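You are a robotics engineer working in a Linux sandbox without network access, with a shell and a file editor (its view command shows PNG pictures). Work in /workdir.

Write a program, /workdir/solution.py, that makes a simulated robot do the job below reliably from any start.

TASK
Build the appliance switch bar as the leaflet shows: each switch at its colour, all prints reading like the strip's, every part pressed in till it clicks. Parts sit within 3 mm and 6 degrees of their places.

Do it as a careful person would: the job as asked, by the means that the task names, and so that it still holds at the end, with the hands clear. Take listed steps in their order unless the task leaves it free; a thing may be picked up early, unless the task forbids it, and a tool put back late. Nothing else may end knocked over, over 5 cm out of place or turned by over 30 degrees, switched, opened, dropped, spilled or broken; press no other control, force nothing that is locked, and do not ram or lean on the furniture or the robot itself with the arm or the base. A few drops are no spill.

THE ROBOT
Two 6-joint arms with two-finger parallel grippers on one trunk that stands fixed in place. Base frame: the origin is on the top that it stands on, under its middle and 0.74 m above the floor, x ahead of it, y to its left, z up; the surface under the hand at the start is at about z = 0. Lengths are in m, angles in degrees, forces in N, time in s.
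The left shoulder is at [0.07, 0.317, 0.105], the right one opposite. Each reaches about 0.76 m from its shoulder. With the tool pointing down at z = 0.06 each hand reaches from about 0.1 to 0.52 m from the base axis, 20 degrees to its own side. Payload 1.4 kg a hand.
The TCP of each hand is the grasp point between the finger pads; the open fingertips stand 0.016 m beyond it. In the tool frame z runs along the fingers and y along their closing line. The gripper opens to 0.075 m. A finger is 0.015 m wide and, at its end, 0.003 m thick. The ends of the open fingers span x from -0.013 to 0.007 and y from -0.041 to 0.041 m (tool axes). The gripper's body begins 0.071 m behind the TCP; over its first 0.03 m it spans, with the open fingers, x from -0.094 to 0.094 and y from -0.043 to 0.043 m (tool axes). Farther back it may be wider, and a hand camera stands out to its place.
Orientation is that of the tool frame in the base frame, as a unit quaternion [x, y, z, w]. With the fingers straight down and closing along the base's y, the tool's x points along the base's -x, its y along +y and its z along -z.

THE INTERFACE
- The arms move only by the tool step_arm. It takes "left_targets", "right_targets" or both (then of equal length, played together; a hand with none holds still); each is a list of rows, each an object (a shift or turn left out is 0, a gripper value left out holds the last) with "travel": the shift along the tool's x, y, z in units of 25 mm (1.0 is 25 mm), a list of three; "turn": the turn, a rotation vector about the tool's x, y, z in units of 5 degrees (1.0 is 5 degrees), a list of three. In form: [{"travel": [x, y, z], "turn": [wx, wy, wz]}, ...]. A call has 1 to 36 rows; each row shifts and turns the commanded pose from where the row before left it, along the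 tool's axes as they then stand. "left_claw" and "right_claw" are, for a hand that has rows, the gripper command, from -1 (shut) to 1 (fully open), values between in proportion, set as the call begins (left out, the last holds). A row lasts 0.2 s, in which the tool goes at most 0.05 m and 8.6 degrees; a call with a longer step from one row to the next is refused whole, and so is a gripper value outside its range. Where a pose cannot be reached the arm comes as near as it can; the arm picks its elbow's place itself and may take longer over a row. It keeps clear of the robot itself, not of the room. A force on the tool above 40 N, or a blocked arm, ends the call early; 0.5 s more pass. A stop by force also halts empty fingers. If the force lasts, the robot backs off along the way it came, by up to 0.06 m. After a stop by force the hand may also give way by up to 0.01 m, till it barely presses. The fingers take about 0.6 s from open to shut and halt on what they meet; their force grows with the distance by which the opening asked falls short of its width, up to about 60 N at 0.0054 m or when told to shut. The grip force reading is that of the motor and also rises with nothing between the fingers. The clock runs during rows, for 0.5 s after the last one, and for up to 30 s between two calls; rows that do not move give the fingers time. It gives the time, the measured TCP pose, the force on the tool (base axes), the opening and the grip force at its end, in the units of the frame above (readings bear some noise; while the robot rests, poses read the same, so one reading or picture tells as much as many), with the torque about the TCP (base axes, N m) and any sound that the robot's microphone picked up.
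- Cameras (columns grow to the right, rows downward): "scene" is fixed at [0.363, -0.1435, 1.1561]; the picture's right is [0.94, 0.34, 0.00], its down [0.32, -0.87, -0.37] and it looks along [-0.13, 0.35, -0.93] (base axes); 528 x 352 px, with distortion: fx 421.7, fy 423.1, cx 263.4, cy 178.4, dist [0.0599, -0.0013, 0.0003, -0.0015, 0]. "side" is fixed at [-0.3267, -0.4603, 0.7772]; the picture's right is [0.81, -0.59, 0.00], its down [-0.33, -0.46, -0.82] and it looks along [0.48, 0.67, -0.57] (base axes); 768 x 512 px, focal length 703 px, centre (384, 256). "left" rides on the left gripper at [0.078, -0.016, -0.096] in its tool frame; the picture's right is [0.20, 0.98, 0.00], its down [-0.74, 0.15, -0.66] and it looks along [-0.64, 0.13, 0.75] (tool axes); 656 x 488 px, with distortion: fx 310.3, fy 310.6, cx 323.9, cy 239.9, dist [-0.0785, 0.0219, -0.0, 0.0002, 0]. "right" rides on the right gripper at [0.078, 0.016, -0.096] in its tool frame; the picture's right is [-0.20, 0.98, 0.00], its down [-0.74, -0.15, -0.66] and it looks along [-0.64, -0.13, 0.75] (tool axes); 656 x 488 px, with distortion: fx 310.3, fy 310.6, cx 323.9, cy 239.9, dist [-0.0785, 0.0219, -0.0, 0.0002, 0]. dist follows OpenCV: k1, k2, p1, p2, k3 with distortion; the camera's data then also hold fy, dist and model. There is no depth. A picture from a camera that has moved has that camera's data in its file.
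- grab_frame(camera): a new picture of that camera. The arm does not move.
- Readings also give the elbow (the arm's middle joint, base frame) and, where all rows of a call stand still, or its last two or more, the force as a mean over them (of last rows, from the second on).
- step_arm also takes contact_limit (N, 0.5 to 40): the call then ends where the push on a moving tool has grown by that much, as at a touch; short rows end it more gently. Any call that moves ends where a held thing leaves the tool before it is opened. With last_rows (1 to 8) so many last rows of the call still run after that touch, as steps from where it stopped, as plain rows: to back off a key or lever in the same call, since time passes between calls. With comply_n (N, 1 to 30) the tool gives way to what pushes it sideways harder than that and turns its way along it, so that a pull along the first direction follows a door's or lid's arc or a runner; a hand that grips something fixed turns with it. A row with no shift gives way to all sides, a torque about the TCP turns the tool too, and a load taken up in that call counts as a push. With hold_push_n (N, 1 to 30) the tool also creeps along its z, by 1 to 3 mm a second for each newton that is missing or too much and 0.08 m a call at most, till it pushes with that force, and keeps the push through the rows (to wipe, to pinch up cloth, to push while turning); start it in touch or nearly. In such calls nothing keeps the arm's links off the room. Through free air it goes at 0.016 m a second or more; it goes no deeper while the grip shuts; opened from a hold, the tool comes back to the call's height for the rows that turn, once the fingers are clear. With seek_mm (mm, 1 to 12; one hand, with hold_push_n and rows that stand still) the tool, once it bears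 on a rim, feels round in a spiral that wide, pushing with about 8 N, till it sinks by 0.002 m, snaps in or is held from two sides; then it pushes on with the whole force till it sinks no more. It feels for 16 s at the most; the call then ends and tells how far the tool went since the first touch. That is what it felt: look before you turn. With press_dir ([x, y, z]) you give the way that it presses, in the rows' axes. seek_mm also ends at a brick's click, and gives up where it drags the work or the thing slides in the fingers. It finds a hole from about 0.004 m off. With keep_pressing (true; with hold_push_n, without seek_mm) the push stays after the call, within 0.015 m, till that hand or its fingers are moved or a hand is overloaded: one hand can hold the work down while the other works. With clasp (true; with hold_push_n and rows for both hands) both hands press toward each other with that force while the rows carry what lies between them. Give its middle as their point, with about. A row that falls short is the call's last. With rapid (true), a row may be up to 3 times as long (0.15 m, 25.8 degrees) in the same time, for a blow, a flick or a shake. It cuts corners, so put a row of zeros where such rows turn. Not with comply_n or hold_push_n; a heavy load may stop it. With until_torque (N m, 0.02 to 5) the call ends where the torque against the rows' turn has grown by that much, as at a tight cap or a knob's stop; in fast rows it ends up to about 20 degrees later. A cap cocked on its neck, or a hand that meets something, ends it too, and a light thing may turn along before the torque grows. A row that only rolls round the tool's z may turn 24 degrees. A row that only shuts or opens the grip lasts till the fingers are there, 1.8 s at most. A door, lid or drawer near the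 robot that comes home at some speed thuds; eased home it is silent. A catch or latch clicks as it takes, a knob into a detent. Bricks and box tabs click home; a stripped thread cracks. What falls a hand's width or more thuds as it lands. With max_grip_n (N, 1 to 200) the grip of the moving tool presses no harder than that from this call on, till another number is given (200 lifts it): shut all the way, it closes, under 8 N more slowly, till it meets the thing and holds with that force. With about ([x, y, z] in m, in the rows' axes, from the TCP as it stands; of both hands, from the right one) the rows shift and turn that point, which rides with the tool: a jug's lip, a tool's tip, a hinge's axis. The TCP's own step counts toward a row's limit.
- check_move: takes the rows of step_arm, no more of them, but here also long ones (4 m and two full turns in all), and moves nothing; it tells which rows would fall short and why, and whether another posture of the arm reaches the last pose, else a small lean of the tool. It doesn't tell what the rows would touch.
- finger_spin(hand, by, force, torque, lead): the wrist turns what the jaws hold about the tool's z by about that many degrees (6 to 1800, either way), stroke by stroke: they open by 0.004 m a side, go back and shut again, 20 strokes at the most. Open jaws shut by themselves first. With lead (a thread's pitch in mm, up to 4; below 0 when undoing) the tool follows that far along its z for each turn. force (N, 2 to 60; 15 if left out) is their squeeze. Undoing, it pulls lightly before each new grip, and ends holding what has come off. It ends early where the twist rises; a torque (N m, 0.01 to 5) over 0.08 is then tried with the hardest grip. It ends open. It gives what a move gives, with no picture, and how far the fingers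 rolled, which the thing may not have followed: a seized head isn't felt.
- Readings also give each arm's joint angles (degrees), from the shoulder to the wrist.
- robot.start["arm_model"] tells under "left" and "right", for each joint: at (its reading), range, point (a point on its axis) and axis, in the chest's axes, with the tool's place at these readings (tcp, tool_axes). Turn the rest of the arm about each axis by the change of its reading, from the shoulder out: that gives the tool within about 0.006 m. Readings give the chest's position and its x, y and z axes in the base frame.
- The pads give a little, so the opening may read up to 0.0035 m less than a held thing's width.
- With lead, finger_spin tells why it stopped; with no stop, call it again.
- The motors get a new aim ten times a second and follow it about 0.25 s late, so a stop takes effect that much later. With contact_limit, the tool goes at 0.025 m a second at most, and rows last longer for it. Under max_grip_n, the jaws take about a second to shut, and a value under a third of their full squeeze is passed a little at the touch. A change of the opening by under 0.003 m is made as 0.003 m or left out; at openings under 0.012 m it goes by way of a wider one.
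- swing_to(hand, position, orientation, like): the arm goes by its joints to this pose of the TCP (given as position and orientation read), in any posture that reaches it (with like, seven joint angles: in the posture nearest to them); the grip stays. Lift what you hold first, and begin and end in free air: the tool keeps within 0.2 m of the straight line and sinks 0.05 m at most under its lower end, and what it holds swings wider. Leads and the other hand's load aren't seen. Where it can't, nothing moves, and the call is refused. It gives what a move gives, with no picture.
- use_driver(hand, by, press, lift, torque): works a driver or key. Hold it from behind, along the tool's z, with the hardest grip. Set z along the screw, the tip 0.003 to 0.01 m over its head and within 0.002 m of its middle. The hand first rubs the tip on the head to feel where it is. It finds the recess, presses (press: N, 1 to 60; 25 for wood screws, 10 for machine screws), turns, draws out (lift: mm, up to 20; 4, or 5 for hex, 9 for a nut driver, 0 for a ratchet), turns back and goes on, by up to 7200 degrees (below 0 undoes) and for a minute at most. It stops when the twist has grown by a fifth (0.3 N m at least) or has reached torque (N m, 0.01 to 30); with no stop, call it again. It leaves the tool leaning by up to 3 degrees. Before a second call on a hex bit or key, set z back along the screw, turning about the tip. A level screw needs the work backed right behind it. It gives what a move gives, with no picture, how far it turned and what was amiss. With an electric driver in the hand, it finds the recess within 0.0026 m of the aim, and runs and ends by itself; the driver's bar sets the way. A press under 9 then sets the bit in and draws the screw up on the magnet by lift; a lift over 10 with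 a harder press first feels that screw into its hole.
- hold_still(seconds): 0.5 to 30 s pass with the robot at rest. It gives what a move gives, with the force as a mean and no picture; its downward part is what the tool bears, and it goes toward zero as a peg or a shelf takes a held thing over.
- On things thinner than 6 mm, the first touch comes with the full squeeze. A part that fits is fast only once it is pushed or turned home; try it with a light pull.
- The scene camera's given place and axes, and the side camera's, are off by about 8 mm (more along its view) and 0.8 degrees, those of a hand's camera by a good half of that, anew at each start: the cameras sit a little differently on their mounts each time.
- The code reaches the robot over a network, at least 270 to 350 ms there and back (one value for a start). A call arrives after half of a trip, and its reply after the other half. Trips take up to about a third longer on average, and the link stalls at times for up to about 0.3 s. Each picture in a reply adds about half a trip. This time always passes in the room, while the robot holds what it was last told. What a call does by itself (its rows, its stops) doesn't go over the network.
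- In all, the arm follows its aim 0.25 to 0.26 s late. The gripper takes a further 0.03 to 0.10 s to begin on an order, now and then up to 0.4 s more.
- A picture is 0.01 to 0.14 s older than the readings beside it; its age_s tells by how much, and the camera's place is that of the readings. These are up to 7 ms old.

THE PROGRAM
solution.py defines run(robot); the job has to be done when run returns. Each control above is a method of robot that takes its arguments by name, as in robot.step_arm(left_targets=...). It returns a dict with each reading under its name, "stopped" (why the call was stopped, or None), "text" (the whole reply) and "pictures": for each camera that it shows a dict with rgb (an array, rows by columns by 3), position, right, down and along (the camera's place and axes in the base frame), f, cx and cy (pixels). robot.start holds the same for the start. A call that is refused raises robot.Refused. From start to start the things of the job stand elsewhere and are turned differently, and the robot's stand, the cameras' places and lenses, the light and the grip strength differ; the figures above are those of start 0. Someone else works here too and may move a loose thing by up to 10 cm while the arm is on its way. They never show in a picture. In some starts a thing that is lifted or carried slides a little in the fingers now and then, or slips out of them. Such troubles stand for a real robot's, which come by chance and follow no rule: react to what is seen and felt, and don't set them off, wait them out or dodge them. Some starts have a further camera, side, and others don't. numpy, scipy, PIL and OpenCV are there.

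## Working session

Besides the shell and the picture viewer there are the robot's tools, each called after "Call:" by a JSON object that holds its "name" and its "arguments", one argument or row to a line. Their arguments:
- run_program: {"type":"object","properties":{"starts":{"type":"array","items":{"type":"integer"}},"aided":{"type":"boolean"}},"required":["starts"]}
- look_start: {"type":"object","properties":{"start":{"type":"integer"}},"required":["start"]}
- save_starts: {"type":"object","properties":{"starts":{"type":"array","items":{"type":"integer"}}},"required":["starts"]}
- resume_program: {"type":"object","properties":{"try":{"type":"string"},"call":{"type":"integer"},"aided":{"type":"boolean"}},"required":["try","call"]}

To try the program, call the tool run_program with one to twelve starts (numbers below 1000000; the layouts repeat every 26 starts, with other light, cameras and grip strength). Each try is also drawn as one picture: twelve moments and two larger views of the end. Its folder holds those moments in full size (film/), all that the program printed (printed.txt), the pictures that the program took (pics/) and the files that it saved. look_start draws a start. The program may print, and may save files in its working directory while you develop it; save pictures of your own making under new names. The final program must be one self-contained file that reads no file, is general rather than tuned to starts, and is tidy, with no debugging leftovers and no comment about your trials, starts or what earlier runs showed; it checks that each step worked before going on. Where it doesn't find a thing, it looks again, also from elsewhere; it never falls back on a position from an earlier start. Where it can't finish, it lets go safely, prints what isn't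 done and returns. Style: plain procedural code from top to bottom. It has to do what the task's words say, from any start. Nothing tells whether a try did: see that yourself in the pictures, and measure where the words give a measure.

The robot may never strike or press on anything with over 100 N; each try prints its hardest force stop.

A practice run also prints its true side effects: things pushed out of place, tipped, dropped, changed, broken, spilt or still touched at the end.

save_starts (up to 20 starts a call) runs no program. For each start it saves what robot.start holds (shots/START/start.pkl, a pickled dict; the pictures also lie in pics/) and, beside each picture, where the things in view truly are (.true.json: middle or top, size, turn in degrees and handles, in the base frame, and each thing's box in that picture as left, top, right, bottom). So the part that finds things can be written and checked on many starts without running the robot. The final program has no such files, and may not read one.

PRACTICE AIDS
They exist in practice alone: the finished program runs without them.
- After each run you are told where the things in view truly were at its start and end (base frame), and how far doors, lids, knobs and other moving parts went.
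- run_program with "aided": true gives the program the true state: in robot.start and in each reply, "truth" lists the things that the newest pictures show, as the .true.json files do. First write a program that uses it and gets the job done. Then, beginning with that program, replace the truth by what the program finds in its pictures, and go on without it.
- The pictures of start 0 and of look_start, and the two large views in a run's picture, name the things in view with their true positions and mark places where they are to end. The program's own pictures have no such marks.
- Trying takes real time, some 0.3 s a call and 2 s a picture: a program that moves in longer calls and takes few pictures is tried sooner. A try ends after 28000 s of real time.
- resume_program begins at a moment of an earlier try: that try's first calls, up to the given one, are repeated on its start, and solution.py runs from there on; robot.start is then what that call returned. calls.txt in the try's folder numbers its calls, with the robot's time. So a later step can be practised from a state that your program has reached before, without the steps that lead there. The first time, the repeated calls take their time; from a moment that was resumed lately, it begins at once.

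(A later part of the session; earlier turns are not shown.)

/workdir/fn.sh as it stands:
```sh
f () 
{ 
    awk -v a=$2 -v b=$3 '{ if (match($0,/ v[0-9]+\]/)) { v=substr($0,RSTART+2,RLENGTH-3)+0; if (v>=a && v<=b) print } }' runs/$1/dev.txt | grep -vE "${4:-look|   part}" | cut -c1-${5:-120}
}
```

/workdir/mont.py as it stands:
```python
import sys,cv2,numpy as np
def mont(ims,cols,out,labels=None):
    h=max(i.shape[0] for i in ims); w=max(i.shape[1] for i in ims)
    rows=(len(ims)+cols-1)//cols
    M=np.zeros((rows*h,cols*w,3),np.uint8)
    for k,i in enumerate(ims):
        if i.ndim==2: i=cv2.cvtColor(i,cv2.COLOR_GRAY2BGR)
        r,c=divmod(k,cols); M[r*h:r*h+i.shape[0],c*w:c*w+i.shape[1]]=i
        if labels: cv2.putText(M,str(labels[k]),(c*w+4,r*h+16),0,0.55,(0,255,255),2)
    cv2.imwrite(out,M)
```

View /workdir/v/a.png

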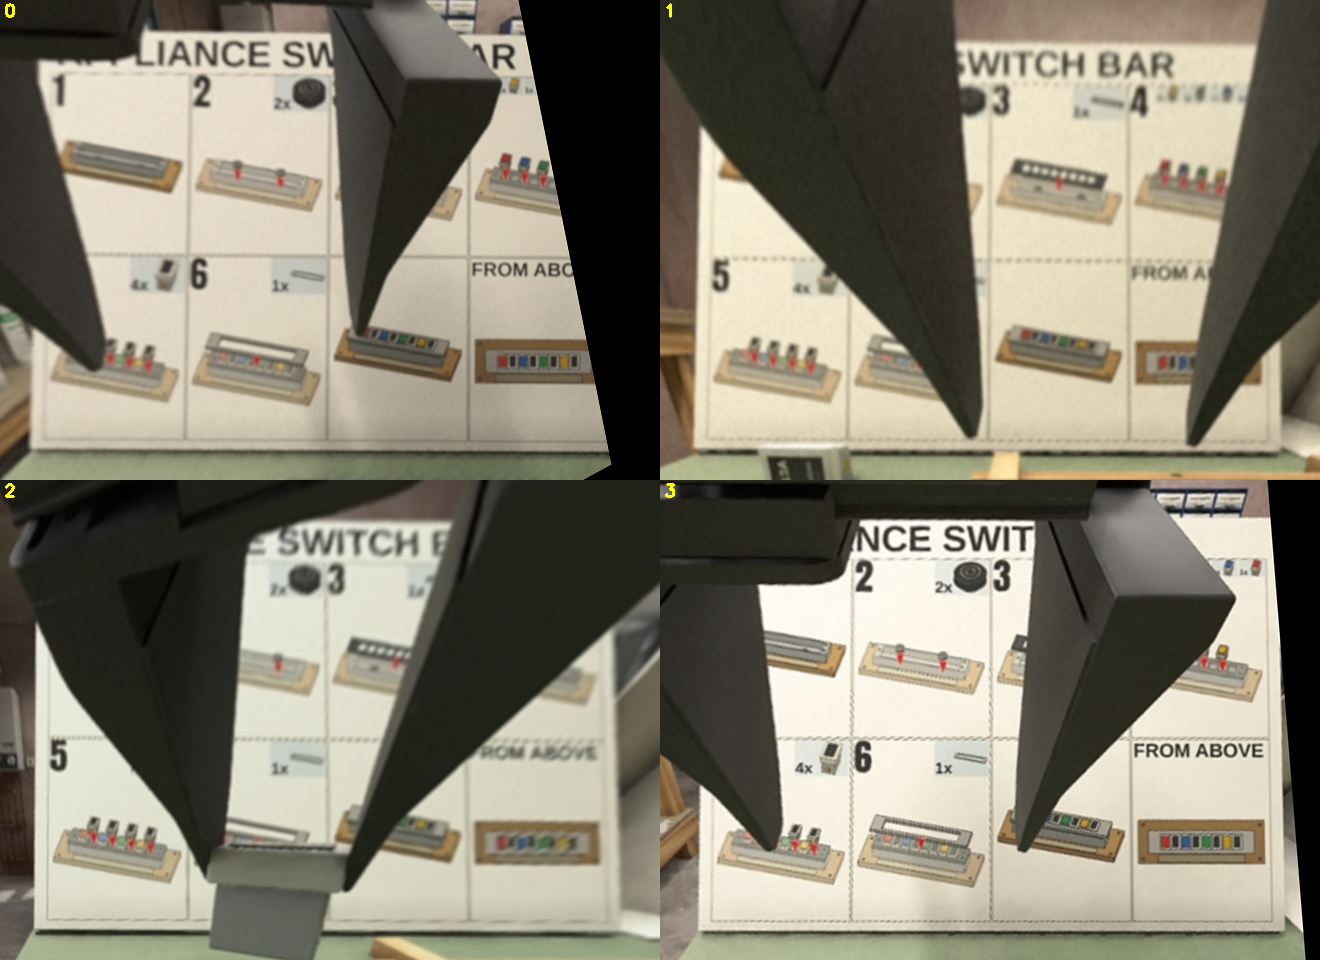

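Call:
{"name": "run_program", "arguments": {
  "starts": [140,141,142,143,144,145,146,147,148,149,150,151]
}}

```text
start 140: the program ran to its end; ended at 1137 s after 568 calls; force stops 0; side effects: none; picture: runs/050_start140/film.png
truly, at the start (base frame, m): cable grommet middle [0.28, 0.032, 0.008], turned -111.0 degrees; cable grommet middle [0.196, 0.202, 0.008], turned -129.0 degrees; grid frame middle [0.42, 0.465, 0.017], turned -90.0 degrees; red oven switch module middle [0.267, 0.125, 0.012], turned -75.0 degrees; blue fridge switch module middle [0.357, 0.646, 0.012], turned -50.0 degrees; green washer switch module middle [0.199, 0.494, 0.012], turned -7.0 degrees; yellow hood switch module middle [0.236, 0.636, 0.012], turned -64.0 degrees; fuse module middle [0.357, 0.718, 0.012], turned 165.0 degrees; fuse module middle [0.053, 0.487, 0.012], turned 68.0 degrees; fuse module middle [0.424, -0.086, 0.012], turned -86.0 degrees; fuse module middle [0.131, 0.723, 0.012], turned 24.0 degrees; clip-on face plate middle [0.42, 0.155, 0.017], turned -90.0 degrees; red tap valve middle [0.415, -0.25, 0.035], turned -90.0 degrees; cross handle middle [0.33, -0.265, 0.007], turned -100.0 degrees; blue tap valve middle [0.415, -0.18, 0.035], turned -90.0 degrees; spout bush middle [0.33, -0.175, 0.011], turned -90.0 degrees
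truly, at the end (base frame, m): cable grommet middle [0.285, 0.37, 0.024], turned -113.0 degrees; grid frame middle [0.285, 0.31, 0.053], turned -90.0 degrees; red oven switch module middle [0.285, 0.401, 0.053], turned -90.0 degrees; blue fridge switch module middle [0.285, 0.349, 0.053], turned -90.0 degrees; green washer switch module middle [0.285, 0.297, 0.053], turned -90.0 degrees; yellow hood switch module middle [0.285, 0.245, 0.053], turned -90.0 degrees; fuse module middle [0.285, 0.271, 0.052], turned -90.0 degrees; fuse module middle [0.285, 0.375, 0.052], turned -90.0 degrees; fuse module middle [0.285, 0.219, 0.052], turned -90.0 degrees; fuse module middle [0.285, 0.323, 0.052], turned -90.0 degrees; clip-on face plate middle [0.285, 0.31, 0.062], turned -90.0 degrees; pillar base ring middle [0.245, -0.275, 0.004], turned -90.0 degrees; cross handle middle [0.33, -0.265, 0.007], turned -100.0 degrees; blue index button middle [0.245, -0.2, 0.008], turned -90.0 degrees; spout bush middle [0.33, -0.175, 0.011], turned -90.0 degrees; red tap valve middle [0.415, -0.25, 0.035], turned -90.0 degrees

start 141: the program ran to its end; ended at 1333 s after 652 calls; force stops 0; side effects: none; picture: runs/050_start141/film.png
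truly, at the start (base frame, m): cable grommet middle [0.351, -0.124, 0.008], turned -108.0 degrees; cable grommet middle [0.321, -0.008, 0.008], turned -79.0 degrees; grid frame middle [0.42, 0.465, 0.017], turned -90.0 degrees; red oven switch module middle [0.219, 0.095, 0.012], turned -127.0 degrees; blue fridge switch module middle [0.31, 0.601, 0.012], turned 63.0 degrees; green washer switch module middle [0.365, 0.47, 0.012], turned -128.0 degrees; yellow hood switch module middle [0.036, 0.628, 0.012], turned -68.0 degrees; fuse module middle [0.391, 0.702, 0.012], turned 146.0 degrees; fuse module middle [0.088, 0.546, 0.012], turned -8.0 degrees; fuse module middle [0.203, -0.067, 0.012], turned -92.0 degrees; fuse module middle [0.131, 0.387, 0.012], turned -63.0 degrees; clip-on face plate middle [0.42, 0.155, 0.017], turned -90.0 degrees; red tap valve middle [0.415, -0.25, 0.035], turned -90.0 degrees; cross handle middle [0.33, -0.265, 0.007], turned -100.0 degrees; blue tap valve middle [0.415, -0.18, 0.035], turned -90.0 degrees; spout bush middle [0.33, -0.175, 0.011], turned -90.0 degrees
truly, at the end (base frame, m): cable grommet middle [0.285, 0.37, 0.024], turned 25.0 degrees; cable grommet middle [0.285, 0.25, 0.024], turned -35.0 degrees; grid frame middle [0.285, 0.31, 0.053], turned -90.0 degrees; red oven switch module middle [0.285, 0.401, 0.053], turned -90.0 degrees; blue fridge switch module middle [0.285, 0.349, 0.053], turned -90.0 degrees; green washer switch module middle [0.285, 0.297, 0.053], turned -90.0 degrees; yellow hood switch module middle [0.285, 0.245, 0.053], turned -90.0 degrees; fuse module middle [0.285, 0.323, 0.052], turned -90.0 degrees; fuse module middle [0.285, 0.375, 0.052], turned -90.0 degrees; fuse module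 middle [0.285, 0.219, 0.052], turned -90.0 degrees; fuse module middle [0.285, 0.271, 0.052], turned -90.0 degrees; clip-on face plate middle [0.285, 0.31, 0.062], turned -90.0 degrees; pillar base ring middle [0.245, -0.275, 0.004], turned -90.0 degrees; cross handle middle [0.33, -0.265, 0.007], turned -100.0 degrees; blue index button middle [0.245, -0.2, 0.008], turned -90.0 degrees; spout bush middle [0.33, -0.175, 0.011], turned -90.0 degrees

start 142: the program ran to its end; ended at 1132 s after 585 calls; force stops 0; side effects: none; picture: runs/050_start142/film.png
truly, at the start (base frame, m): cable grommet middle [0.201, 0.227, 0.008], turned 150.0 degrees; cable grommet middle [0.272, -0.008, 0.008], turned -129.0 degrees; grid frame middle [0.42, 0.465, 0.017], turned -90.0 degrees; red oven switch module middle [0.209, 0.04, 0.012], turned 20.0 degrees; blue fridge switch module middle [0.153, 0.629, 0.012], turned -72.0 degrees; green washer switch module middle [0.318, 0.545, 0.012], turned 60.0 degrees; yellow hood switch module middle [0.228, 0.634, 0.012], turned -3.0 degrees; fuse module middle [0.179, 0.378, 0.012], turned -17.0 degrees; fuse module middle [0.345, 0.693, 0.012], turned -73.0 degrees; fuse module middle [0.323, -0.07, 0.012], turned -96.0 degrees; fuse module middle [0.1, 0.7, 0.012], turned 47.0 degrees; clip-on face plate middle [0.42, 0.155, 0.017], turned -90.0 degrees; red tap valve middle [0.415, -0.25, 0.035], turned -90.0 degrees; cross handle middle [0.33, -0.265, 0.007], turned -100.0 degrees; blue tap valve middle [0.415, -0.18, 0.035], turned -90.0 degrees; spout bush middle [0.33, -0.175, 0.011], turned -90.0 degrees
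truly, at the end (base frame, m): cable grommet middle [0.285, 0.25, 0.024], turned -173.0 degrees; grid frame middle [0.285, 0.31, 0.053], turned -90.0 degrees; red oven switch module middle [0.285, 0.401, 0.053], turned -90.0 degrees; blue fridge switch module middle [0.285, 0.349, 0.053], turned -90.0 degrees; green washer switch module middle [0.285, 0.297, 0.053], turned -90.0 degrees; yellow hood switch module middle [0.285, 0.245, 0.053], turned -90.0 degrees; fuse module middle [0.285, 0.323, 0.052], turned -90.0 degrees; fuse module middle [0.285, 0.375, 0.052], turned -90.0 degrees; fuse module middle [0.285, 0.219, 0.052], turned -90.0 degrees; fuse module middle [0.285, 0.271, 0.052], turned -90.0 degrees; clip-on face plate middle [0.285, 0.31, 0.062], turned -90.0 degrees; pillar base ring middle [0.245, -0.275, 0.004], turned -90.0 degrees; cross handle middle [0.33, -0.265, 0.007], turned -100.0 degrees; blue index button middle [0.245, -0.2, 0.008], turned -90.0 degrees; spout bush middle [0.33, -0.175, 0.011], turned -90.0 degrees; red tap valve middle [0.415, -0.25, 0.035], turned -90.0 degrees

start 143: the program ran to its end; ended at 1221 s after 594 calls; force stops 0; side effects: none; picture: runs/050_start143/film.png
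truly, at the start (base frame, m): cable grommet middle [0.246, -0.063, 0.008], turned 52.0 degrees; cable grommet middle [0.337, 0.002, 0.008], turned -151.0 degrees; grid frame middle [0.42, 0.465, 0.017], turned -90.0 degrees; red oven switch module middle [0.202, 0.155, 0.012], turned 113.0 degrees; blue fridge switch module middle [0.288, 0.535, 0.012], turned 135.0 degrees; green washer switch module middle [0.359, 0.493, 0.012], turned -13.0 degrees; yellow hood switch module middle [0.229, 0.73, 0.012], turned -177.0 degrees; fuse module middle [0.105, 0.556, 0.012], turned -6.0 degrees; fuse module middle [0.372, 0.646, 0.012], turned -80.0 degrees; fuse module middle [0.29, 0.063, 0.012], turned -107.0 degrees; fuse module middle [0.165, 0.319, 0.012], turned -41.0 degrees; clip-on face plate middle [0.42, 0.155, 0.017], turned -90.0 degrees; red tap valve middle [0.415, -0.25, 0.035], turned -90.0 degrees; cross handle middle [0.33, -0.265, 0.007], turned -100.0 degrees; blue tap valve middle [0.415, -0.18, 0.035], turned -90.0 degrees; spout bush middle [0.33, -0.175, 0.011], turned -90.0 degrees
truly, at the end (base frame, m): cable grommet middle [0.285, 0.37, 0.024], turned 109.0 degrees; cable grommet middle [0.285, 0.25, 0.024], turned -106.0 degrees; grid frame middle [0.285, 0.31, 0.053], turned -90.0 degrees; red oven switch module middle [0.285, 0.401, 0.053], turned -90.0 degrees; blue fridge switch module middle [0.285, 0.349, 0.053], turned -90.0 degrees; green washer switch module middle [0.285, 0.297, 0.053], turned -91.0 degrees; yellow hood switch module middle [0.285, 0.245, 0.053], turned -90.0 degrees; fuse module middle [0.285, 0.375, 0.052], turned -90.0 degrees; fuse module middle [0.285, 0.323, 0.052], turned -90.0 degrees; fuse module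 middle [0.285, 0.271, 0.052], turned -90.0 degrees; fuse module middle [0.285, 0.219, 0.052], turned -90.0 degrees; clip-on face plate middle [0.285, 0.31, 0.062], turned -90.0 degrees; pillar base ring middle [0.245, -0.275, 0.004], turned -90.0 degrees; cross handle middle [0.33, -0.265, 0.007], turned -100.0 degrees; blue index button middle [0.245, -0.2, 0.008], turned -90.0 degrees; spout bush middle [0.33, -0.175, 0.011], turned -90.0 degrees

start 144: the program ran to its end; ended at 1284 s after 629 calls; force stops 0; side effects: none; picture: runs/050_start144/film.png
truly, at the start (base frame, m): cable grommet middle [0.027, 0.094, 0.008], turned -73.0 degrees; cable grommet middle [0.139, -0.019, 0.008], turned -61.0 degrees; grid frame middle [0.37, 0.315, 0.017], turned -90.0 degrees; red oven switch module middle [0.281, -0.135, 0.012], turned 142.0 degrees; blue fridge switch module middle [0.223, 0.477, 0.012], turned 146.0 degrees; green washer switch module middle [0.157, 0.303, 0.012], turned -46.0 degrees; yellow hood switch module middle [0.291, 0.547, 0.012], turned -3.0 degrees; fuse module middle [0.098, 0.488, 0.012], turned -155.0 degrees; fuse module middle [0.278, 0.341, 0.012], turned -172.0 degrees; fuse module middle [0.317, 0.089, 0.012], turned -18.0 degrees; fuse module middle [0.035, 0.565, 0.012], turned 130.0 degrees; clip-on face plate middle [0.37, 0.005, 0.017], turned -90.0 degrees; blue tap valve middle [0.365, -0.33, 0.035], turned -90.0 degrees; red tap valve middle [0.365, -0.4, 0.035], turned -90.0 degrees; spout bush middle [0.28, -0.325, 0.011], turned -90.0 degrees; leaflet middle [0.534, 0.425, 0.133], turned -90.0 degrees
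truly, at the end (base frame, m): cable grommet middle [0.235, 0.22, 0.024], turned 61.0 degrees; cable grommet middle [0.235, 0.1, 0.024], turned 14.0 degrees; grid frame middle [0.235, 0.16, 0.053], turned -90.0 degrees; red oven switch module middle [0.235, 0.251, 0.053], turned -90.0 degrees; blue fridge switch module middle [0.235, 0.199, 0.053], turned -90.0 degrees; green washer switch module middle [0.235, 0.147, 0.053], turned -90.0 degrees; yellow hood switch module middle [0.235, 0.095, 0.053], turned -90.0 degrees; fuse module middle [0.235, 0.225, 0.052], turned -90.0 degrees; fuse module middle [0.235, 0.121, 0.052], turned -90.0 degrees; fuse module middle [0.235, 0.069, 0.052], turned -90.0 degrees; fuse module middle [0.235, 0.173, 0.052], turned -90.0 degrees; clip-on face plate middle [0.235, 0.16, 0.062], turned -90.0 degrees; spout bush middle [0.28, -0.325, 0.011], turned -90.0 degrees; valve shroud middle [0.205, -0.275, 0.017], turned -90.0 degrees; blue tap valve middle [0.365, -0.33, 0.035], turned -90.0 degrees; blue index button middle [0.195, -0.35, 0.008], turned -90.0 degrees

start 145: the program ran to its end; ended at 1306 s after 620 calls; force stops 0; side effects: none; picture: runs/050_start145/film.png
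truly, at the start (base frame, m): cable grommet middle [0.228, -0.212, 0.008], turned -10.0 degrees; cable grommet middle [0.212, -0.131, 0.008], turned -151.0 degrees; grid frame middle [0.37, 0.315, 0.017], turned -90.0 degrees; red oven switch module middle [0.157, 0.05, 0.012], turned 24.0 degrees; blue fridge switch module middle [0.211, 0.503, 0.012], turned -143.0 degrees; green washer switch module middle [0.067, 0.535, 0.012], turned 3.0 degrees; yellow hood switch module middle [0.324, 0.551, 0.012], turned 64.0 degrees; fuse module middle [0.311, 0.143, 0.012], turned -5.0 degrees; fuse module middle [0.127, 0.526, 0.012], turned 84.0 degrees; fuse module middle [0.122, -0.076, 0.012], turned -6.0 degrees; fuse module middle [0.104, 0.428, 0.012], turned -148.0 degrees; clip-on face plate middle [0.37, 0.005, 0.017], turned -90.0 degrees; blue tap valve middle [0.365, -0.33, 0.035], turned -90.0 degrees; red tap valve middle [0.365, -0.4, 0.035], turned -90.0 degrees; spout bush middle [0.28, -0.325, 0.011], turned -90.0 degrees; leaflet middle [0.534, 0.425, 0.133], turned -90.0 degrees
truly, at the end (base frame, m): cable grommet middle [0.235, 0.22, 0.024], turned 17.0 degrees; cable grommet middle [0.235, 0.1, 0.024], turned -92.0 degrees; grid frame middle [0.235, 0.16, 0.053], turned -90.0 degrees; red oven switch module middle [0.235, 0.251, 0.053], turned -90.0 degrees; blue fridge switch module middle [0.235, 0.199, 0.053], turned -90.0 degrees; green washer switch module middle [0.235, 0.147, 0.053], turned -90.0 degrees; yellow hood switch module middle [0.235, 0.095, 0.053], turned -90.0 degrees; fuse module middle [0.235, 0.069, 0.052], turned -90.0 degrees; fuse module middle [0.235, 0.173, 0.052], turned -90.0 degrees; fuse module middle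 [0.235, 0.121, 0.052], turned -90.0 degrees; fuse module middle [0.235, 0.225, 0.052], turned -90.0 degrees; clip-on face plate middle [0.235, 0.16, 0.062], turned -90.0 degrees; spout bush middle [0.28, -0.325, 0.011], turned -90.0 degrees; valve shroud middle [0.205, -0.275, 0.017], turned -90.0 degrees; blue tap valve middle [0.365, -0.33, 0.035], turned -90.0 degrees; blue index button middle [0.195, -0.35, 0.008], turned -90.0 degrees

start 146: the program ran to its end; ended at 1254 s after 594 calls; force stops 0; side effects: none; picture: runs/050_start146/film.png
truly, at the start (base frame, m): cable grommet middle [0.145, 0.23, 0.008], turned 62.0 degrees; cable grommet middle [0.211, 0.227, 0.008], turned 52.0 degrees; grid frame middle [0.42, 0.465, 0.017], turned -90.0 degrees; red oven switch module middle [0.084, 0.062, 0.012], turned 78.0 degrees; blue fridge switch module middle [0.275, 0.573, 0.012], turned 180.0 degrees; green washer switch module middle [0.394, 0.688, 0.012], turned -106.0 degrees; yellow hood switch module middle [0.189, 0.542, 0.012], turned -128.0 degrees; fuse module middle [0.166, 0.442, 0.012], turned -179.0 degrees; fuse module middle [0.183, 0.633, 0.012], turned 93.0 degrees; fuse module middle [0.435, -0.03, 0.012], turned -170.0 degrees; fuse module middle [0.285, 0.75, 0.012], turned 108.0 degrees; clip-on face plate middle [0.42, 0.155, 0.017], turned -90.0 degrees; red tap valve middle [0.415, -0.25, 0.035], turned -90.0 degrees; cross handle middle [0.33, -0.265, 0.007], turned -100.0 degrees; blue tap valve middle [0.415, -0.18, 0.035], turned -90.0 degrees; spout bush middle [0.33, -0.175, 0.011], turned -90.0 degrees
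truly, at the end (base frame, m): cable grommet middle [0.285, 0.37, 0.024], turned 35.0 degrees; cable grommet middle [0.285, 0.25, 0.024], turned 51.0 degrees; grid frame middle [0.285, 0.31, 0.053], turned -90.0 degrees; red oven switch module middle [0.285, 0.401, 0.053], turned -90.0 degrees; blue fridge switch module middle [0.285, 0.349, 0.053], turned -90.0 degrees; green washer switch module middle [0.285, 0.297, 0.053], turned -90.0 degrees; yellow hood switch module middle [0.285, 0.245, 0.053], turned -90.0 degrees; fuse module middle [0.285, 0.375, 0.052], turned -90.0 degrees; fuse module middle [0.285, 0.323, 0.052], turned -90.0 degrees; fuse module middle [0.285, 0.219, 0.052], turned -90.0 degrees; fuse module middle [0.285, 0.271, 0.052], turned -90.0 degrees; clip-on face plate middle [0.285, 0.31, 0.062], turned -90.0 degrees; pillar base ring middle [0.245, -0.275, 0.004], turned -90.0 degrees; cross handle middle [0.33, -0.265, 0.007], turned -100.0 degrees; blue index button middle [0.245, -0.2, 0.008], turned -90.0 degrees; spout bush middle [0.33, -0.175, 0.011], turned -90.0 degrees

start 147: the program ran to its end; ended at 1272 s after 634 calls; force stops 0; side effects: none; picture: runs/050_start147/film.png
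truly, at the start (base frame, m): cable grommet middle [0.415, -0.299, 0.008], turned -47.0 degrees; cable grommet middle [0.191, -0.089, 0.008], turned 111.0 degrees; grid frame middle [0.42, 0.265, 0.017], turned -90.0 degrees; red oven switch module middle [0.339, -0.287, 0.012], turned -149.0 degrees; blue fridge switch module middle [0.294, 0.294, 0.012], turned 23.0 degrees; green washer switch module middle [0.167, 0.305, 0.012], turned -98.0 degrees; yellow hood switch module middle [0.428, 0.53, 0.012], turned -71.0 degrees; fuse module middle [0.144, 0.218, 0.012], turned -156.0 degrees; fuse module middle [0.135, 0.134, 0.012], turned 82.0 degrees; fuse module middle [0.279, -0.072, 0.012], turned 174.0 degrees; fuse module middle [0.262, 0.466, 0.012], turned 89.0 degrees; clip-on face plate middle [0.419, -0.05, 0.017], turned -91.0 degrees; blue tap valve middle [0.415, -0.38, 0.035], turned -90.0 degrees; spout bush middle [0.33, -0.375, 0.011], turned -90.0 degrees; valve shroud middle [0.255, -0.325, 0.017], turned -90.0 degrees; red tap valve middle [0.415, -0.45, 0.035], turned -90.0 degrees
truly, at the end (base frame, m): cable grommet middle [0.285, 0.17, 0.024], turned 116.0 degrees; cable grommet middle [0.285, 0.05, 0.024], turned -174.0 degrees; grid frame middle [0.285, 0.11, 0.053], turned -90.0 degrees; red oven switch module middle [0.285, 0.201, 0.053], turned -90.0 degrees; blue fridge switch module middle [0.285, 0.149, 0.053], turned -90.0 degrees; green washer switch module middle [0.285, 0.097, 0.053], turned -90.0 degrees; yellow hood switch module middle [0.285, 0.045, 0.053], turned -90.0 degrees; fuse module middle [0.285, 0.175, 0.052], turned -90.0 degrees; fuse module middle [0.285, 0.123, 0.052], turned -90.0 degrees; fuse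 module middle [0.285, 0.019, 0.052], turned -90.0 degrees; fuse module middle [0.285, 0.071, 0.052], turned -90.0 degrees; clip-on face plate middle [0.285, 0.11, 0.062], turned -90.0 degrees; valve shroud middle [0.255, -0.325, 0.017], turned -90.0 degrees; spout bush middle [0.33, -0.375, 0.011], turned -90.0 degrees; blue index button middle [0.245, -0.4, 0.008], turned -90.0 degrees; blue tap valve middle [0.415, -0.38, 0.035], turned -90.0 degrees

start 148: the program ran to its end; ended at 1203 s after 578 calls; force stops 0; side effects: none; picture: runs/050_start148/film.png
truly, at the start (base frame, m): cable grommet middle [0.269, -0.035, 0.008], turned -57.0 degrees; cable grommet middle [0.327, 0.089, 0.008], turned -161.0 degrees; grid frame middle [0.42, 0.465, 0.017], turned -90.0 degrees; red oven switch module middle [0.259, 0.082, 0.012], turned 168.0 degrees; blue fridge switch module middle [0.337, 0.606, 0.012], turned 158.0 degrees; green washer switch module middle [0.284, 0.686, 0.012], turned -102.0 degrees; yellow hood switch module middle [0.275, 0.517, 0.012], turned 30.0 degrees; fuse module middle [0.139, 0.472, 0.012], turned 46.0 degrees; fuse module middle [0.414, 0.669, 0.012], turned -2.0 degrees; fuse module middle [0.363, -0.077, 0.012], turned 57.0 degrees; fuse module middle [0.251, 0.592, 0.012], turned 48.0 degrees; clip-on face plate middle [0.42, 0.155, 0.017], turned -90.0 degrees; red tap valve middle [0.415, -0.25, 0.035], turned -90.0 degrees; cross handle middle [0.33, -0.265, 0.007], turned -100.0 degrees; blue tap valve middle [0.415, -0.18, 0.035], turned -90.0 degrees; spout bush middle [0.33, -0.175, 0.011], turned -90.0 degrees
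truly, at the end (base frame, m): cable grommet middle [0.285, 0.37, 0.024], turned 5.0 degrees; cable grommet middle [0.285, 0.25, 0.024], turned -115.0 degrees; grid frame middle [0.285, 0.31, 0.053], turned -90.0 degrees; red oven switch module middle [0.285, 0.401, 0.053], turned -90.0 degrees; blue fridge switch module middle [0.285, 0.349, 0.053], turned -90.0 degrees; green washer switch module middle [0.285, 0.297, 0.053], turned -90.0 degrees; yellow hood switch module middle [0.285, 0.245, 0.053], turned -90.0 degrees; fuse module middle [0.285, 0.375, 0.052], turned -90.0 degrees; fuse module middle [0.285, 0.271, 0.052], turned -90.0 degrees; fuse module middle [0.285, 0.219, 0.052], turned -90.0 degrees; fuse module middle [0.285, 0.323, 0.052], turned -90.0 degrees; clip-on face plate middle [0.285, 0.31, 0.062], turned -90.0 degrees; pillar base ring middle [0.245, -0.275, 0.004], turned -90.0 degrees; cross handle middle [0.33, -0.265, 0.007], turned -100.0 degrees; blue index button middle [0.245, -0.2, 0.008], turned -90.0 degrees; spout bush middle [0.33, -0.175, 0.011], turned -90.0 degrees

start 149: the program ran to its end; ended at 1122 s after 549 calls; force stops 0; side effects: none; picture: runs/050_start149/film.png
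truly, at the start (base frame, m): cable grommet middle [0.169, 0.238, 0.008], turned 169.0 degrees; cable grommet middle [0.286, 0.03, 0.008], turned -85.0 degrees; grid frame middle [0.42, 0.465, 0.017], turned -90.0 degrees; red oven switch module middle [0.343, -0.048, 0.012], turned -95.0 degrees; blue fridge switch module middle [0.206, 0.314, 0.012], turned 167.0 degrees; green washer switch module middle [0.28, 0.702, 0.012], turned -45.0 degrees; yellow hood switch module middle [0.039, 0.613, 0.012], turned 172.0 degrees; fuse module middle [0.236, 0.532, 0.012], turned 59.0 degrees; fuse module middle [0.135, 0.621, 0.012], turned -3.0 degrees; fuse module middle [0.255, 0.109, 0.012], turned -18.0 degrees; fuse module middle [0.306, 0.563, 0.012], turned 75.0 degrees; clip-on face plate middle [0.42, 0.155, 0.017], turned -90.0 degrees; red tap valve middle [0.415, -0.25, 0.035], turned -90.0 degrees; cross handle middle [0.33, -0.265, 0.007], turned -100.0 degrees; blue tap valve middle [0.415, -0.18, 0.035], turned -90.0 degrees; spout bush middle [0.33, -0.175, 0.011], turned -90.0 degrees
truly, at the end (base frame, m): cable grommet middle [0.285, 0.37, 0.024], turned -43.0 degrees; grid frame middle [0.285, 0.31, 0.053], turned -90.0 degrees; red oven switch module middle [0.285, 0.401, 0.053], turned -90.0 degrees; blue fridge switch module middle [0.285, 0.349, 0.053], turned -90.0 degrees; green washer switch module middle [0.285, 0.297, 0.053], turned -90.0 degrees; yellow hood switch module middle [0.285, 0.245, 0.053], turned -90.0 degrees; fuse module middle [0.285, 0.375, 0.052], turned -90.0 degrees; fuse module middle [0.285, 0.271, 0.052], turned -90.0 degrees; fuse module middle [0.285, 0.219, 0.052], turned -90.0 degrees; fuse module middle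 [0.285, 0.323, 0.052], turned -90.0 degrees; clip-on face plate middle [0.285, 0.31, 0.062], turned -90.0 degrees; pillar base ring middle [0.245, -0.275, 0.004], turned -90.0 degrees; cross handle middle [0.33, -0.265, 0.007], turned -100.0 degrees; blue index button middle [0.245, -0.2, 0.008], turned -90.0 degrees; spout bush middle [0.33, -0.175, 0.011], turned -90.0 degrees; red tap valve middle [0.415, -0.25, 0.035], turned -90.0 degrees

start 150: the program ran to its end; ended at 1066 s after 533 calls; force stops 0; side effects: none; picture: runs/050_start150/film.png
truly, at the start (base frame, m): cable grommet middle [0.217, 0.251, 0.008], turned 15.0 degrees; cable grommet middle [0.172, 0.136, 0.008], turned 107.0 degrees; grid frame middle [0.42, 0.465, 0.017], turned -90.0 degrees; red oven switch module middle [0.362, 0.298, 0.012], turned 177.0 degrees; blue fridge switch module middle [0.125, 0.661, 0.012], turned -62.0 degrees; green washer switch module middle [0.262, 0.719, 0.012], turned 98.0 degrees; yellow hood switch module middle [0.224, 0.526, 0.012], turned -2.0 degrees; fuse module middle [0.324, 0.612, 0.012], turned -177.0 degrees; fuse module middle [0.209, 0.656, 0.012], turned -14.0 degrees; fuse module middle [0.281, 0.022, 0.012], turned -135.0 degrees; fuse module middle [0.372, 0.706, 0.012], turned -8.0 degrees; clip-on face plate middle [0.42, 0.155, 0.017], turned -90.0 degrees; red tap valve middle [0.415, -0.25, 0.035], turned -90.0 degrees; cross handle middle [0.33, -0.265, 0.007], turned -100.0 degrees; blue tap valve middle [0.415, -0.18, 0.035], turned -90.0 degrees; spout bush middle [0.33, -0.175, 0.011], turned -90.0 degrees
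truly, at the end (base frame, m): cable grommet middle [0.285, 0.25, 0.024], turned 14.0 degrees; cable grommet middle [0.285, 0.37, 0.024], turned 166.0 degrees; grid frame middle [0.285, 0.31, 0.053], turned -90.0 degrees; red oven switch module middle [0.285, 0.401, 0.053], turned -90.0 degrees; blue fridge switch module middle [0.285, 0.349, 0.053], turned -90.0 degrees; green washer switch module middle [0.285, 0.297, 0.053], turned -90.0 degrees; yellow hood switch module middle [0.285, 0.245, 0.053], turned -90.0 degrees; fuse module middle [0.285, 0.375, 0.052], turned -90.0 degrees; fuse module middle [0.285, 0.323, 0.052], turned -90.0 degrees; fuse module middle [0.285, 0.219, 0.052], turned -90.0 degrees; fuse module middle [0.285, 0.271, 0.052], turned -90.0 degrees; clip-on face plate middle [0.285, 0.31, 0.062], turned -90.0 degrees; pillar base ring middle [0.245, -0.275, 0.004], turned -90.0 degrees; cross handle middle [0.33, -0.265, 0.007], turned -100.0 degrees; blue index button middle [0.245, -0.2, 0.008], turned -90.0 degrees; spout bush middle [0.33, -0.175, 0.011], turned -90.0 degrees

start 151: the program ran to its end; ended at 1277 s after 628 calls; force stops 0; side effects: none; picture: runs/050_start151/film.png
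truly, at the start (base frame, m): cable grommet middle [0.357, 0.342, 0.008], turned -57.0 degrees; cable grommet middle [0.179, 0.218, 0.008], turned 100.0 degrees; grid frame middle [0.42, 0.465, 0.017], turned -90.0 degrees; red oven switch module middle [0.379, -0.122, 0.012], turned 13.0 degrees; blue fridge switch module middle [0.182, 0.367, 0.012], turned -112.0 degrees; green washer switch module middle [0.057, 0.649, 0.012], turned 59.0 degrees; yellow hood switch module middle [0.121, 0.474, 0.012], turned -107.0 degrees; fuse module middle [0.278, 0.509, 0.012], turned -80.0 degrees; fuse module middle [0.294, 0.716, 0.012], turned 121.0 degrees; fuse module middle [0.311, 0.044, 0.012], turned 179.0 degrees; fuse module middle [0.287, 0.587, 0.012], turned -139.0 degrees; clip-on face plate middle [0.42, 0.155, 0.017], turned -90.0 degrees; red tap valve middle [0.415, -0.25, 0.035], turned -90.0 degrees; cross handle middle [0.33, -0.265, 0.007], turned -100.0 degrees; blue tap valve middle [0.415, -0.18, 0.035], turned -90.0 degrees; spout bush middle [0.33, -0.175, 0.011], turned -90.0 degrees
truly, at the end (base frame, m): cable grommet middle [0.285, 0.37, 0.024], turned -57.0 degrees; cable grommet middle [0.285, 0.25, 0.024], turned 102.0 degrees; grid frame middle [0.285, 0.31, 0.053], turned -90.0 degrees; red oven switch module middle [0.285, 0.401, 0.053], turned -90.0 degrees; blue fridge switch module middle [0.285, 0.349, 0.053], turned -90.0 degrees; green washer switch module middle [0.285, 0.297, 0.053], turned -90.0 degrees; yellow hood switch module middle [0.285, 0.245, 0.053], turned -90.0 degrees; fuse module middle [0.285, 0.375, 0.052], turned -90.0 degrees; fuse module middle [0.285, 0.271, 0.052], turned -90.0 degrees; fuse module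 middle [0.285, 0.219, 0.052], turned -90.0 degrees; fuse module middle [0.285, 0.323, 0.052], turned -90.0 degrees; clip-on face plate middle [0.285, 0.31, 0.062], turned -90.0 degrees; pillar base ring middle [0.245, -0.275, 0.004], turned -90.0 degrees; cross handle middle [0.33, -0.265, 0.007], turned -100.0 degrees; blue index button middle [0.245, -0.2, 0.008], turned -90.0 degrees; spout bush middle [0.33, -0.175, 0.011], turned -90.0 degrees
```

```bash
cd /workdir; python sm.py 050; cat runs/050*/printed.txt | head
```

```text
050_start140 .GRO .recons .GRO .GRI ..GRE ....BLU ..RED ...b YEL ...FUS ..FUS ...FUS ....FUS .PLA  real time 688 cpu 62 mem 261 
050_start141 .GRO .GRO .GRI .!fingers did not get ro@35 ...RED .!fingers did not get ro@48 .!fingers did not get ro@49 ....GRE .!fingers did not get ro@61 .......YEL shove@80 ...BLU .FUS .!no clear way for arm@97 ..FUS ..FUS .!no clear way for arm@112 .!no clear way for arm@112 .!no clear way for arm@112 shove@112 !no clear way for arm@112 .!no clear way for arm@112 shove@112 lost@114 ..FUS .PLA  real time 765 cpu 80 mem 231 
050_start142 .b GRO .recons .GRO .GRI ...GRE ...BLU ..YEL ...lost@71 ...RED ...FUS ..FUS ..FUS ..FUS .PLA  real time 667 cpu 53 mem 222 
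050_start143 .GRO .GRO .seek@26 GRI .lost@27 recons .!slip@29 ..BLU ..GRE ...b RED .........YEL .FUS ...FUS ..FUS ..FUS .PLA  real time 705 cpu 45 mem 236 
050_start144 .GRO .GRO .GRI nograsp@30 ..BLU ...b RED shove@53 ....GRE .!slip@70 .....YEL .FUS ...FUS ..!slip@106 ..FUS ....FUS .PLA  real time 757 cpu 74 mem 255 
050_start145 .GRO ..GRO .GRI ..YEL .....RED ....BLU ...GRE ...FUS ...FUS ..FUS .!no clear way for arm@110 .!no clear way for arm@110 .!no clear way for arm@110 ...FUS .PLA  real time 742 cpu 74 mem 253 
050_start146 .GRO .!no clear way for arm@18 .!no clear way for arm@18 .!no clear way for arm@18 .!no clear way for arm@18 shove@18 .GRO .GRI ...BLU ...YEL ....GRE ....RED ...FUS ..FUS ..FUS ....FUS .PLA  real time 709 cpu 56 mem 263 
050_start147 .b GRO .GRO .GRI ...GRE ..BLU ...RED .......YEL ..FUS ...FUS ..FUS ..FUS .PLA  real time 772 cpu 57 mem 265 
050_start148 .GRO .GRO? press@27 .GRI ...BLU ..YEL ....RED ......GRE ...FUS ..FUS ...FUS ..FUS .PLA  real time 693 cpu 44 mem 264 
050_start149 .GRO .GRO .GRI nograsp@29 shove@29 ....GRE ..YEL ...RED ..BLU ..FUS ..FUS ...FUS ...FUS .PLA  real time 649 cpu 49 mem 229 
050_start150 .GRO .GRO .GRI ...b RED ..YEL ..GRE ....b BLU ..FUS ...FUS ..FUS ..FUS .PLA  real time 649 cpu 46 mem 237 
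050_start151 .GRO .GRO .GRI ..!slip@35 ..!slip@41 nograsp@42 ..YEL ...GRE ..BLU ........RED ..FUS ..FUS ..FUS ..FUS .PLA  real time 728 cpu 53 mem 235 
```

```bash
cd /workdir; grep -E -B5 "did not get round" runs/050_start141/dev.txt runs/049_start131/dev.txt runs/049_start132/dev.txt -h | cut -c1-210
```

```text
[142 263s v34]   FITTED grid 3 of 3
[144 268s v34] PICK blue at [-287.3   23.1   12.3] left cost 0 from [ 0.7 -0.   0.7] x [-0.7  0.   0.7]
[148 274s v35] look left at [-259.5   10.    68.4] q [ 44.  -4. 129.  16. -13. -13.] doubt [1.3 1.1 1.1 0.4 0.4 0.4] bias [ 0. -0.  0. -0.  0.  0.]
[148 274s v35]   refit True 0.76 blue [-0.8  0.9 -0.7 -0.1 -0.6  0.2]
[149 278s v35]   arrive [ 9.5  2.3 10.8] dq [ 0.1 -2.3 -1.1  4.2  3.1 -0.2] q [ 46.   2. 131.   7.  -9. -12.] gap [4.] [-4.3, -2.6, 13.2]
[149 278s v35] TROUBLE the fingers did not get round the part
--
[211 405s v47]   FITTED red 4 of 4
[213 410s v47] PICK blue at [-288.2   22.5   12.1] left cost 0 from [ 0.7 -0.   0.7] x [-0.7  0.   0.7]
[217 417s v48] look left at [-262.3    8.5   66.9] q [ 45.  -4. 129.  14. -12. -13.] doubt [1.1 1.  1.  0.4 0.4 0.3] bias [-0.  0.  0. -0.  0.  0.]
[217 417s v48]   refit True 0.77 blue [-0.6 -0.3  0.3  0.2 -0.1 -0.1]
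[218 421s v48]   arrive [ 8.1  0.6 10.7] dq [ 0.2 -2.3 -1.1  4.2  2.7  0.3] q [ 46.   2. 131.   7.  -9. -12.] gap [4.7] [-4.3, -3.0, 13.6]
[218 421s v48] TROUBLE the fingers did not get round the part
[220 426s v48] PICK blue at [-287.8   22.6   12. ] left cost 0 from [ 0.7 -0.   0.7] x [-0.7  0.   0.7]
[223 429s v49] look left at [-261.7    8.    68.3] q [ 45.  -4. 129.  14. -13. -13.] doubt [1.1 1.  1.  0.4 0.4 0.3] bias [0. 0. 0. 0. 0. 0.]
[223 429s v49]   refit True 0.75 blue [-0.9 -1.3  0.6 -0.3  0.2 -0.2]
[224 433s v49]   arrive [ 8.5  1.2 11.5] dq [ 0.2 -2.4 -1.1  4.2  3.   0.5] q [ 46.   2. 131.   7.  -9. -12.] gap [3.8] [-3.8, -2.2, 15.3]
[224 433s v49] TROUBLE the fingers did not get round the part
--
[282 554s v60]   FITTED green 5 of 5
[284 559s v60] PICK blue at [-287.9   22.3   12.1] left cost 0 from [ 0.7 -0.   0.7] x [-0.7  0.   0.7]
[288 570s v61] look left at [-259.6    8.3   66.2] q [ 44.  -4. 130.  14. -13. -13.] doubt [1.1 0.9 1.  0.3 0.4 0.3] bias [ 0. -0. -0.  0. -0.  0.]
[288 570s v61]   refit True 0.74 blue [-1.1  0.4 -0.3  0.6 -0.2 -0.1]
[290 575s v61]   arrive [ 9.4 -0.1 10.9] dq [ 0.1 -2.5 -1.1  4.7  2.7  0.5] q [ 45.   2. 131.   8. -10. -12.] gap [3.6] [-6.4, -2.9, 15.7]
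[290 575s v61] TROUBLE the fingers did not get round the part
--
[343 705s v77]   FITTED blue 6 of 6
[345 710s v77] PICK module at [-359.2  166.    12.7] left cost 1 from [ 0.9 -0.  -0.4] x [-0.4  0.  -0.9]
[349 719s v78] look left at [-346.6  165.2   77.9] q [ 40.  45.  53.  55. -18. -34.] doubt [1.  1.  1.3 0.4 0.4 0.3] bias [ 0.  0.  0.  0. -0.  0.]
[349 719s v78]   refit True 0.92 module [-1.1 -2.   0.3  1.6 -0.4  1. ]
[351 725s v78]   arrive [-0.7  0.5  1.4] dq [ 0.1 -0.1 -0.1 -0.   0.2 -0.1] q [ 41.  49.  56.  49. -18. -35.] gap [3.6] [2.0, 1.5, 0.3]
[354 729s v78] TROUBLE the fingers did not get round the part
--
[553 1102s v115] PICK fuse at [ 156.7 -201.8   12.2] left cost 1 from [ 1.  -0.  -0.2] x [0.2 0.  1. ]
[557 1110s v116] look left at [ 157.5 -193.8   71.9] q [-50. -10. 131.  72.  16. -46.] placed bias [ 0.3 -0.2  0.3 -0.2  0.1  0.1]
[557 1110s v116]   refit True 0.74 fuse [-0.3  0.4  0.4 -0.3 -0.2 -0.1]
[558 1110s v116]   REPLY step_arm None | ["left hand out of reach, approached as far as the arm can: row 10 (row 10: the arm would meet the robot's body; short by 0.006 m and 0.0 degrees)"] ['left hand out of r
[558 1113s v116]   arrive [-0.8 -0.   9.4] dq [ 0.  -1.1 -1.5  2.8 -0.2  0.1] q [-52.  -9. 139.  63.  16. -48.] gap [20.2] [1.0, 0.7, 1.3]
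[558 1113s v116] TROUBLE the fingers did not get round the part
```

```bash
cd /workdir; export OMP_NUM_THREADS=1; python pv.py 050_start141 35 48; grep "   part" runs/050_start141/dev.txt | head -12 | cut -c1-150; . ./fn.sh; f 050_start141 78 86 "look|   part|hold|grip|down" 170
```

```text
[66 126s v18]    part grid [-154.5  135.2   13.8] z [-0. -0.  1.] y [0. 1. 0.] score 0.99 ev 0 
[66 126s v18]    part plate [155.2 135.4  11.4] z [-0.  0.  1.] y [ 0.  1. -0.] score 0.84 ev 0 
[66 126s v18]    part fuse [ -81.6 -155.4   10.8] z [-0.9 -0.5  0.1] y [-0.5  0.9 -0. ] score 0.94 ev 1000 
[66 126s v18]    part red [214.3 -62.   10.3] z [-0.8  0.6  0.1] y [0.6 0.8 0. ] score 0.74 ev 1000 
[66 126s v18]    part grommet [319.5  34.4   6.4] z [-0. -0.  1.] y [-0.  1.  0.] score 0.80 ev 0 
[66 126s v18]    part module [-164.3   83.5   12.2] z [-0.8  0.6  0.1] y [0.6 0.8 0. ] score 0.80 ev 0 
[66 126s v18]    part blue [-287.3   23.1   12.2] z [ 0.9 -0.5  0.1] y [-0.5 -0.9 -0. ] score 0.79 ev 1000 
[66 126s v18]    part module [-390.3  114.4   12.6] z [0.6 0.8 0.1] y [ 0.8 -0.6 -0. ] score 0.83 ev 0 
[66 126s v18]    part module [-324.7 -250.8   12. ] z [-0.9 -0.4  0.1] y [-0.4  0.9 -0. ] score 0.85 ev 0 
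[66 126s v18]    part module [-238.2 -202.3   11.2] z [-0.1 -1.   0.1] y [-1.   0.1 -0. ] score 0.84 ev 0 
[66 126s v18]    part fuse [374.1 -83.6  11.9] z [-1.   0.   0.1] y [0. 1. 0.] score 0.96 ev 1000 
[66 126s v18]    part grommet [435.6  63.9   6.9] z [0. 0. 1.] y [-0.  1. -0.] score 0.77 ev 0 
[368 741s v78]   line [-0.3, -1.2, 17.0, -0.9, 0.4, 0.4] True
[373 748s v79]   line [0.5, -0.9, 0.4, -0.5, 0.1, -0.4] True
[375 750s v80]   line [0.1, -0.6, -0.2, -0.6, 0.2, 0.3] True
[376 753s v80]    enter 12.2 reached 12.2 [-0.3  0.4] [0.9, 0.0, -0.6]
[377 755s v80]    enter -1 reached 1.0 [-1.1  0.2] [-0.5, 0.5, 1.6]
[378 757s v80]    push 5 f 4.4 moved [-0.5  1.2  1.5]
[379 759s v80]    push 10 f 11.2 moved [0.2 1.  1.3]
[380 761s v80]    push 15 f 14.6 moved [0.1 1.  1. ]
[381 761s v80]   REPLY step_arm None | ['heard: snap'] ['heard']
[381 763s v80]    push 20 f 18.0 moved [-0.1  0.7 -0.2]
[382 766s v80]   FITTED yellow 6 of 6
[384 771s v80] SHOVE blue [-288.2   22.    12.1] left [ 16.2 -46.3   0. ]
[388 779s v81]   refit True 0.79 blue [-1.8  0.6 -0.1 -1.  -0.4  0.1]
[394 794s v82]   refit True 0.85 blue [-0.6 -2.8  6.8  9.1 -0.1  0.4]
[394 794s v82] PICK blue at [-267.8  -17.    12.1] left cost 1 from [ 0.9 -0.   0.4] x [-0.4  0.   0.9]
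[398 802s v83]   refit True 0.91 blue [-0.8  0.  -0.9  0.8  0.9  0.2]
[399 806s v83]   arrive [ 1.2 -0.2 -0.2] dq [-0.1 -0.3  0.4 -0.3 -0.1  0. ] q [ 51.  12. 113.  38.  -7. -20.] gap [10.] [-0.4, -1.5, -0.4]
[403 812s v84] PLACE blue [-300.    40.    12.3] [1.  0.  0.1] False 1000
[409 825s v85] PICK blue at [-301.3   39.4   12.7] left cost 0 from [ 0.7 -0.   0.7] x [-0.7  0.   0.7]
[412 830s v86]   refit True 0.84 blue [-1.4  1.6  0.2  0.4 -0.3  0.4]
[413 834s v86]   arrive [0.3 1.  0.9] dq [-0.3  0.  -0.4  0.5 -0.5 -0.2] q [ 54.   9. 126.   6.  16.  19.] gap [9.4] [0.0, 0.4, 0.1]
```

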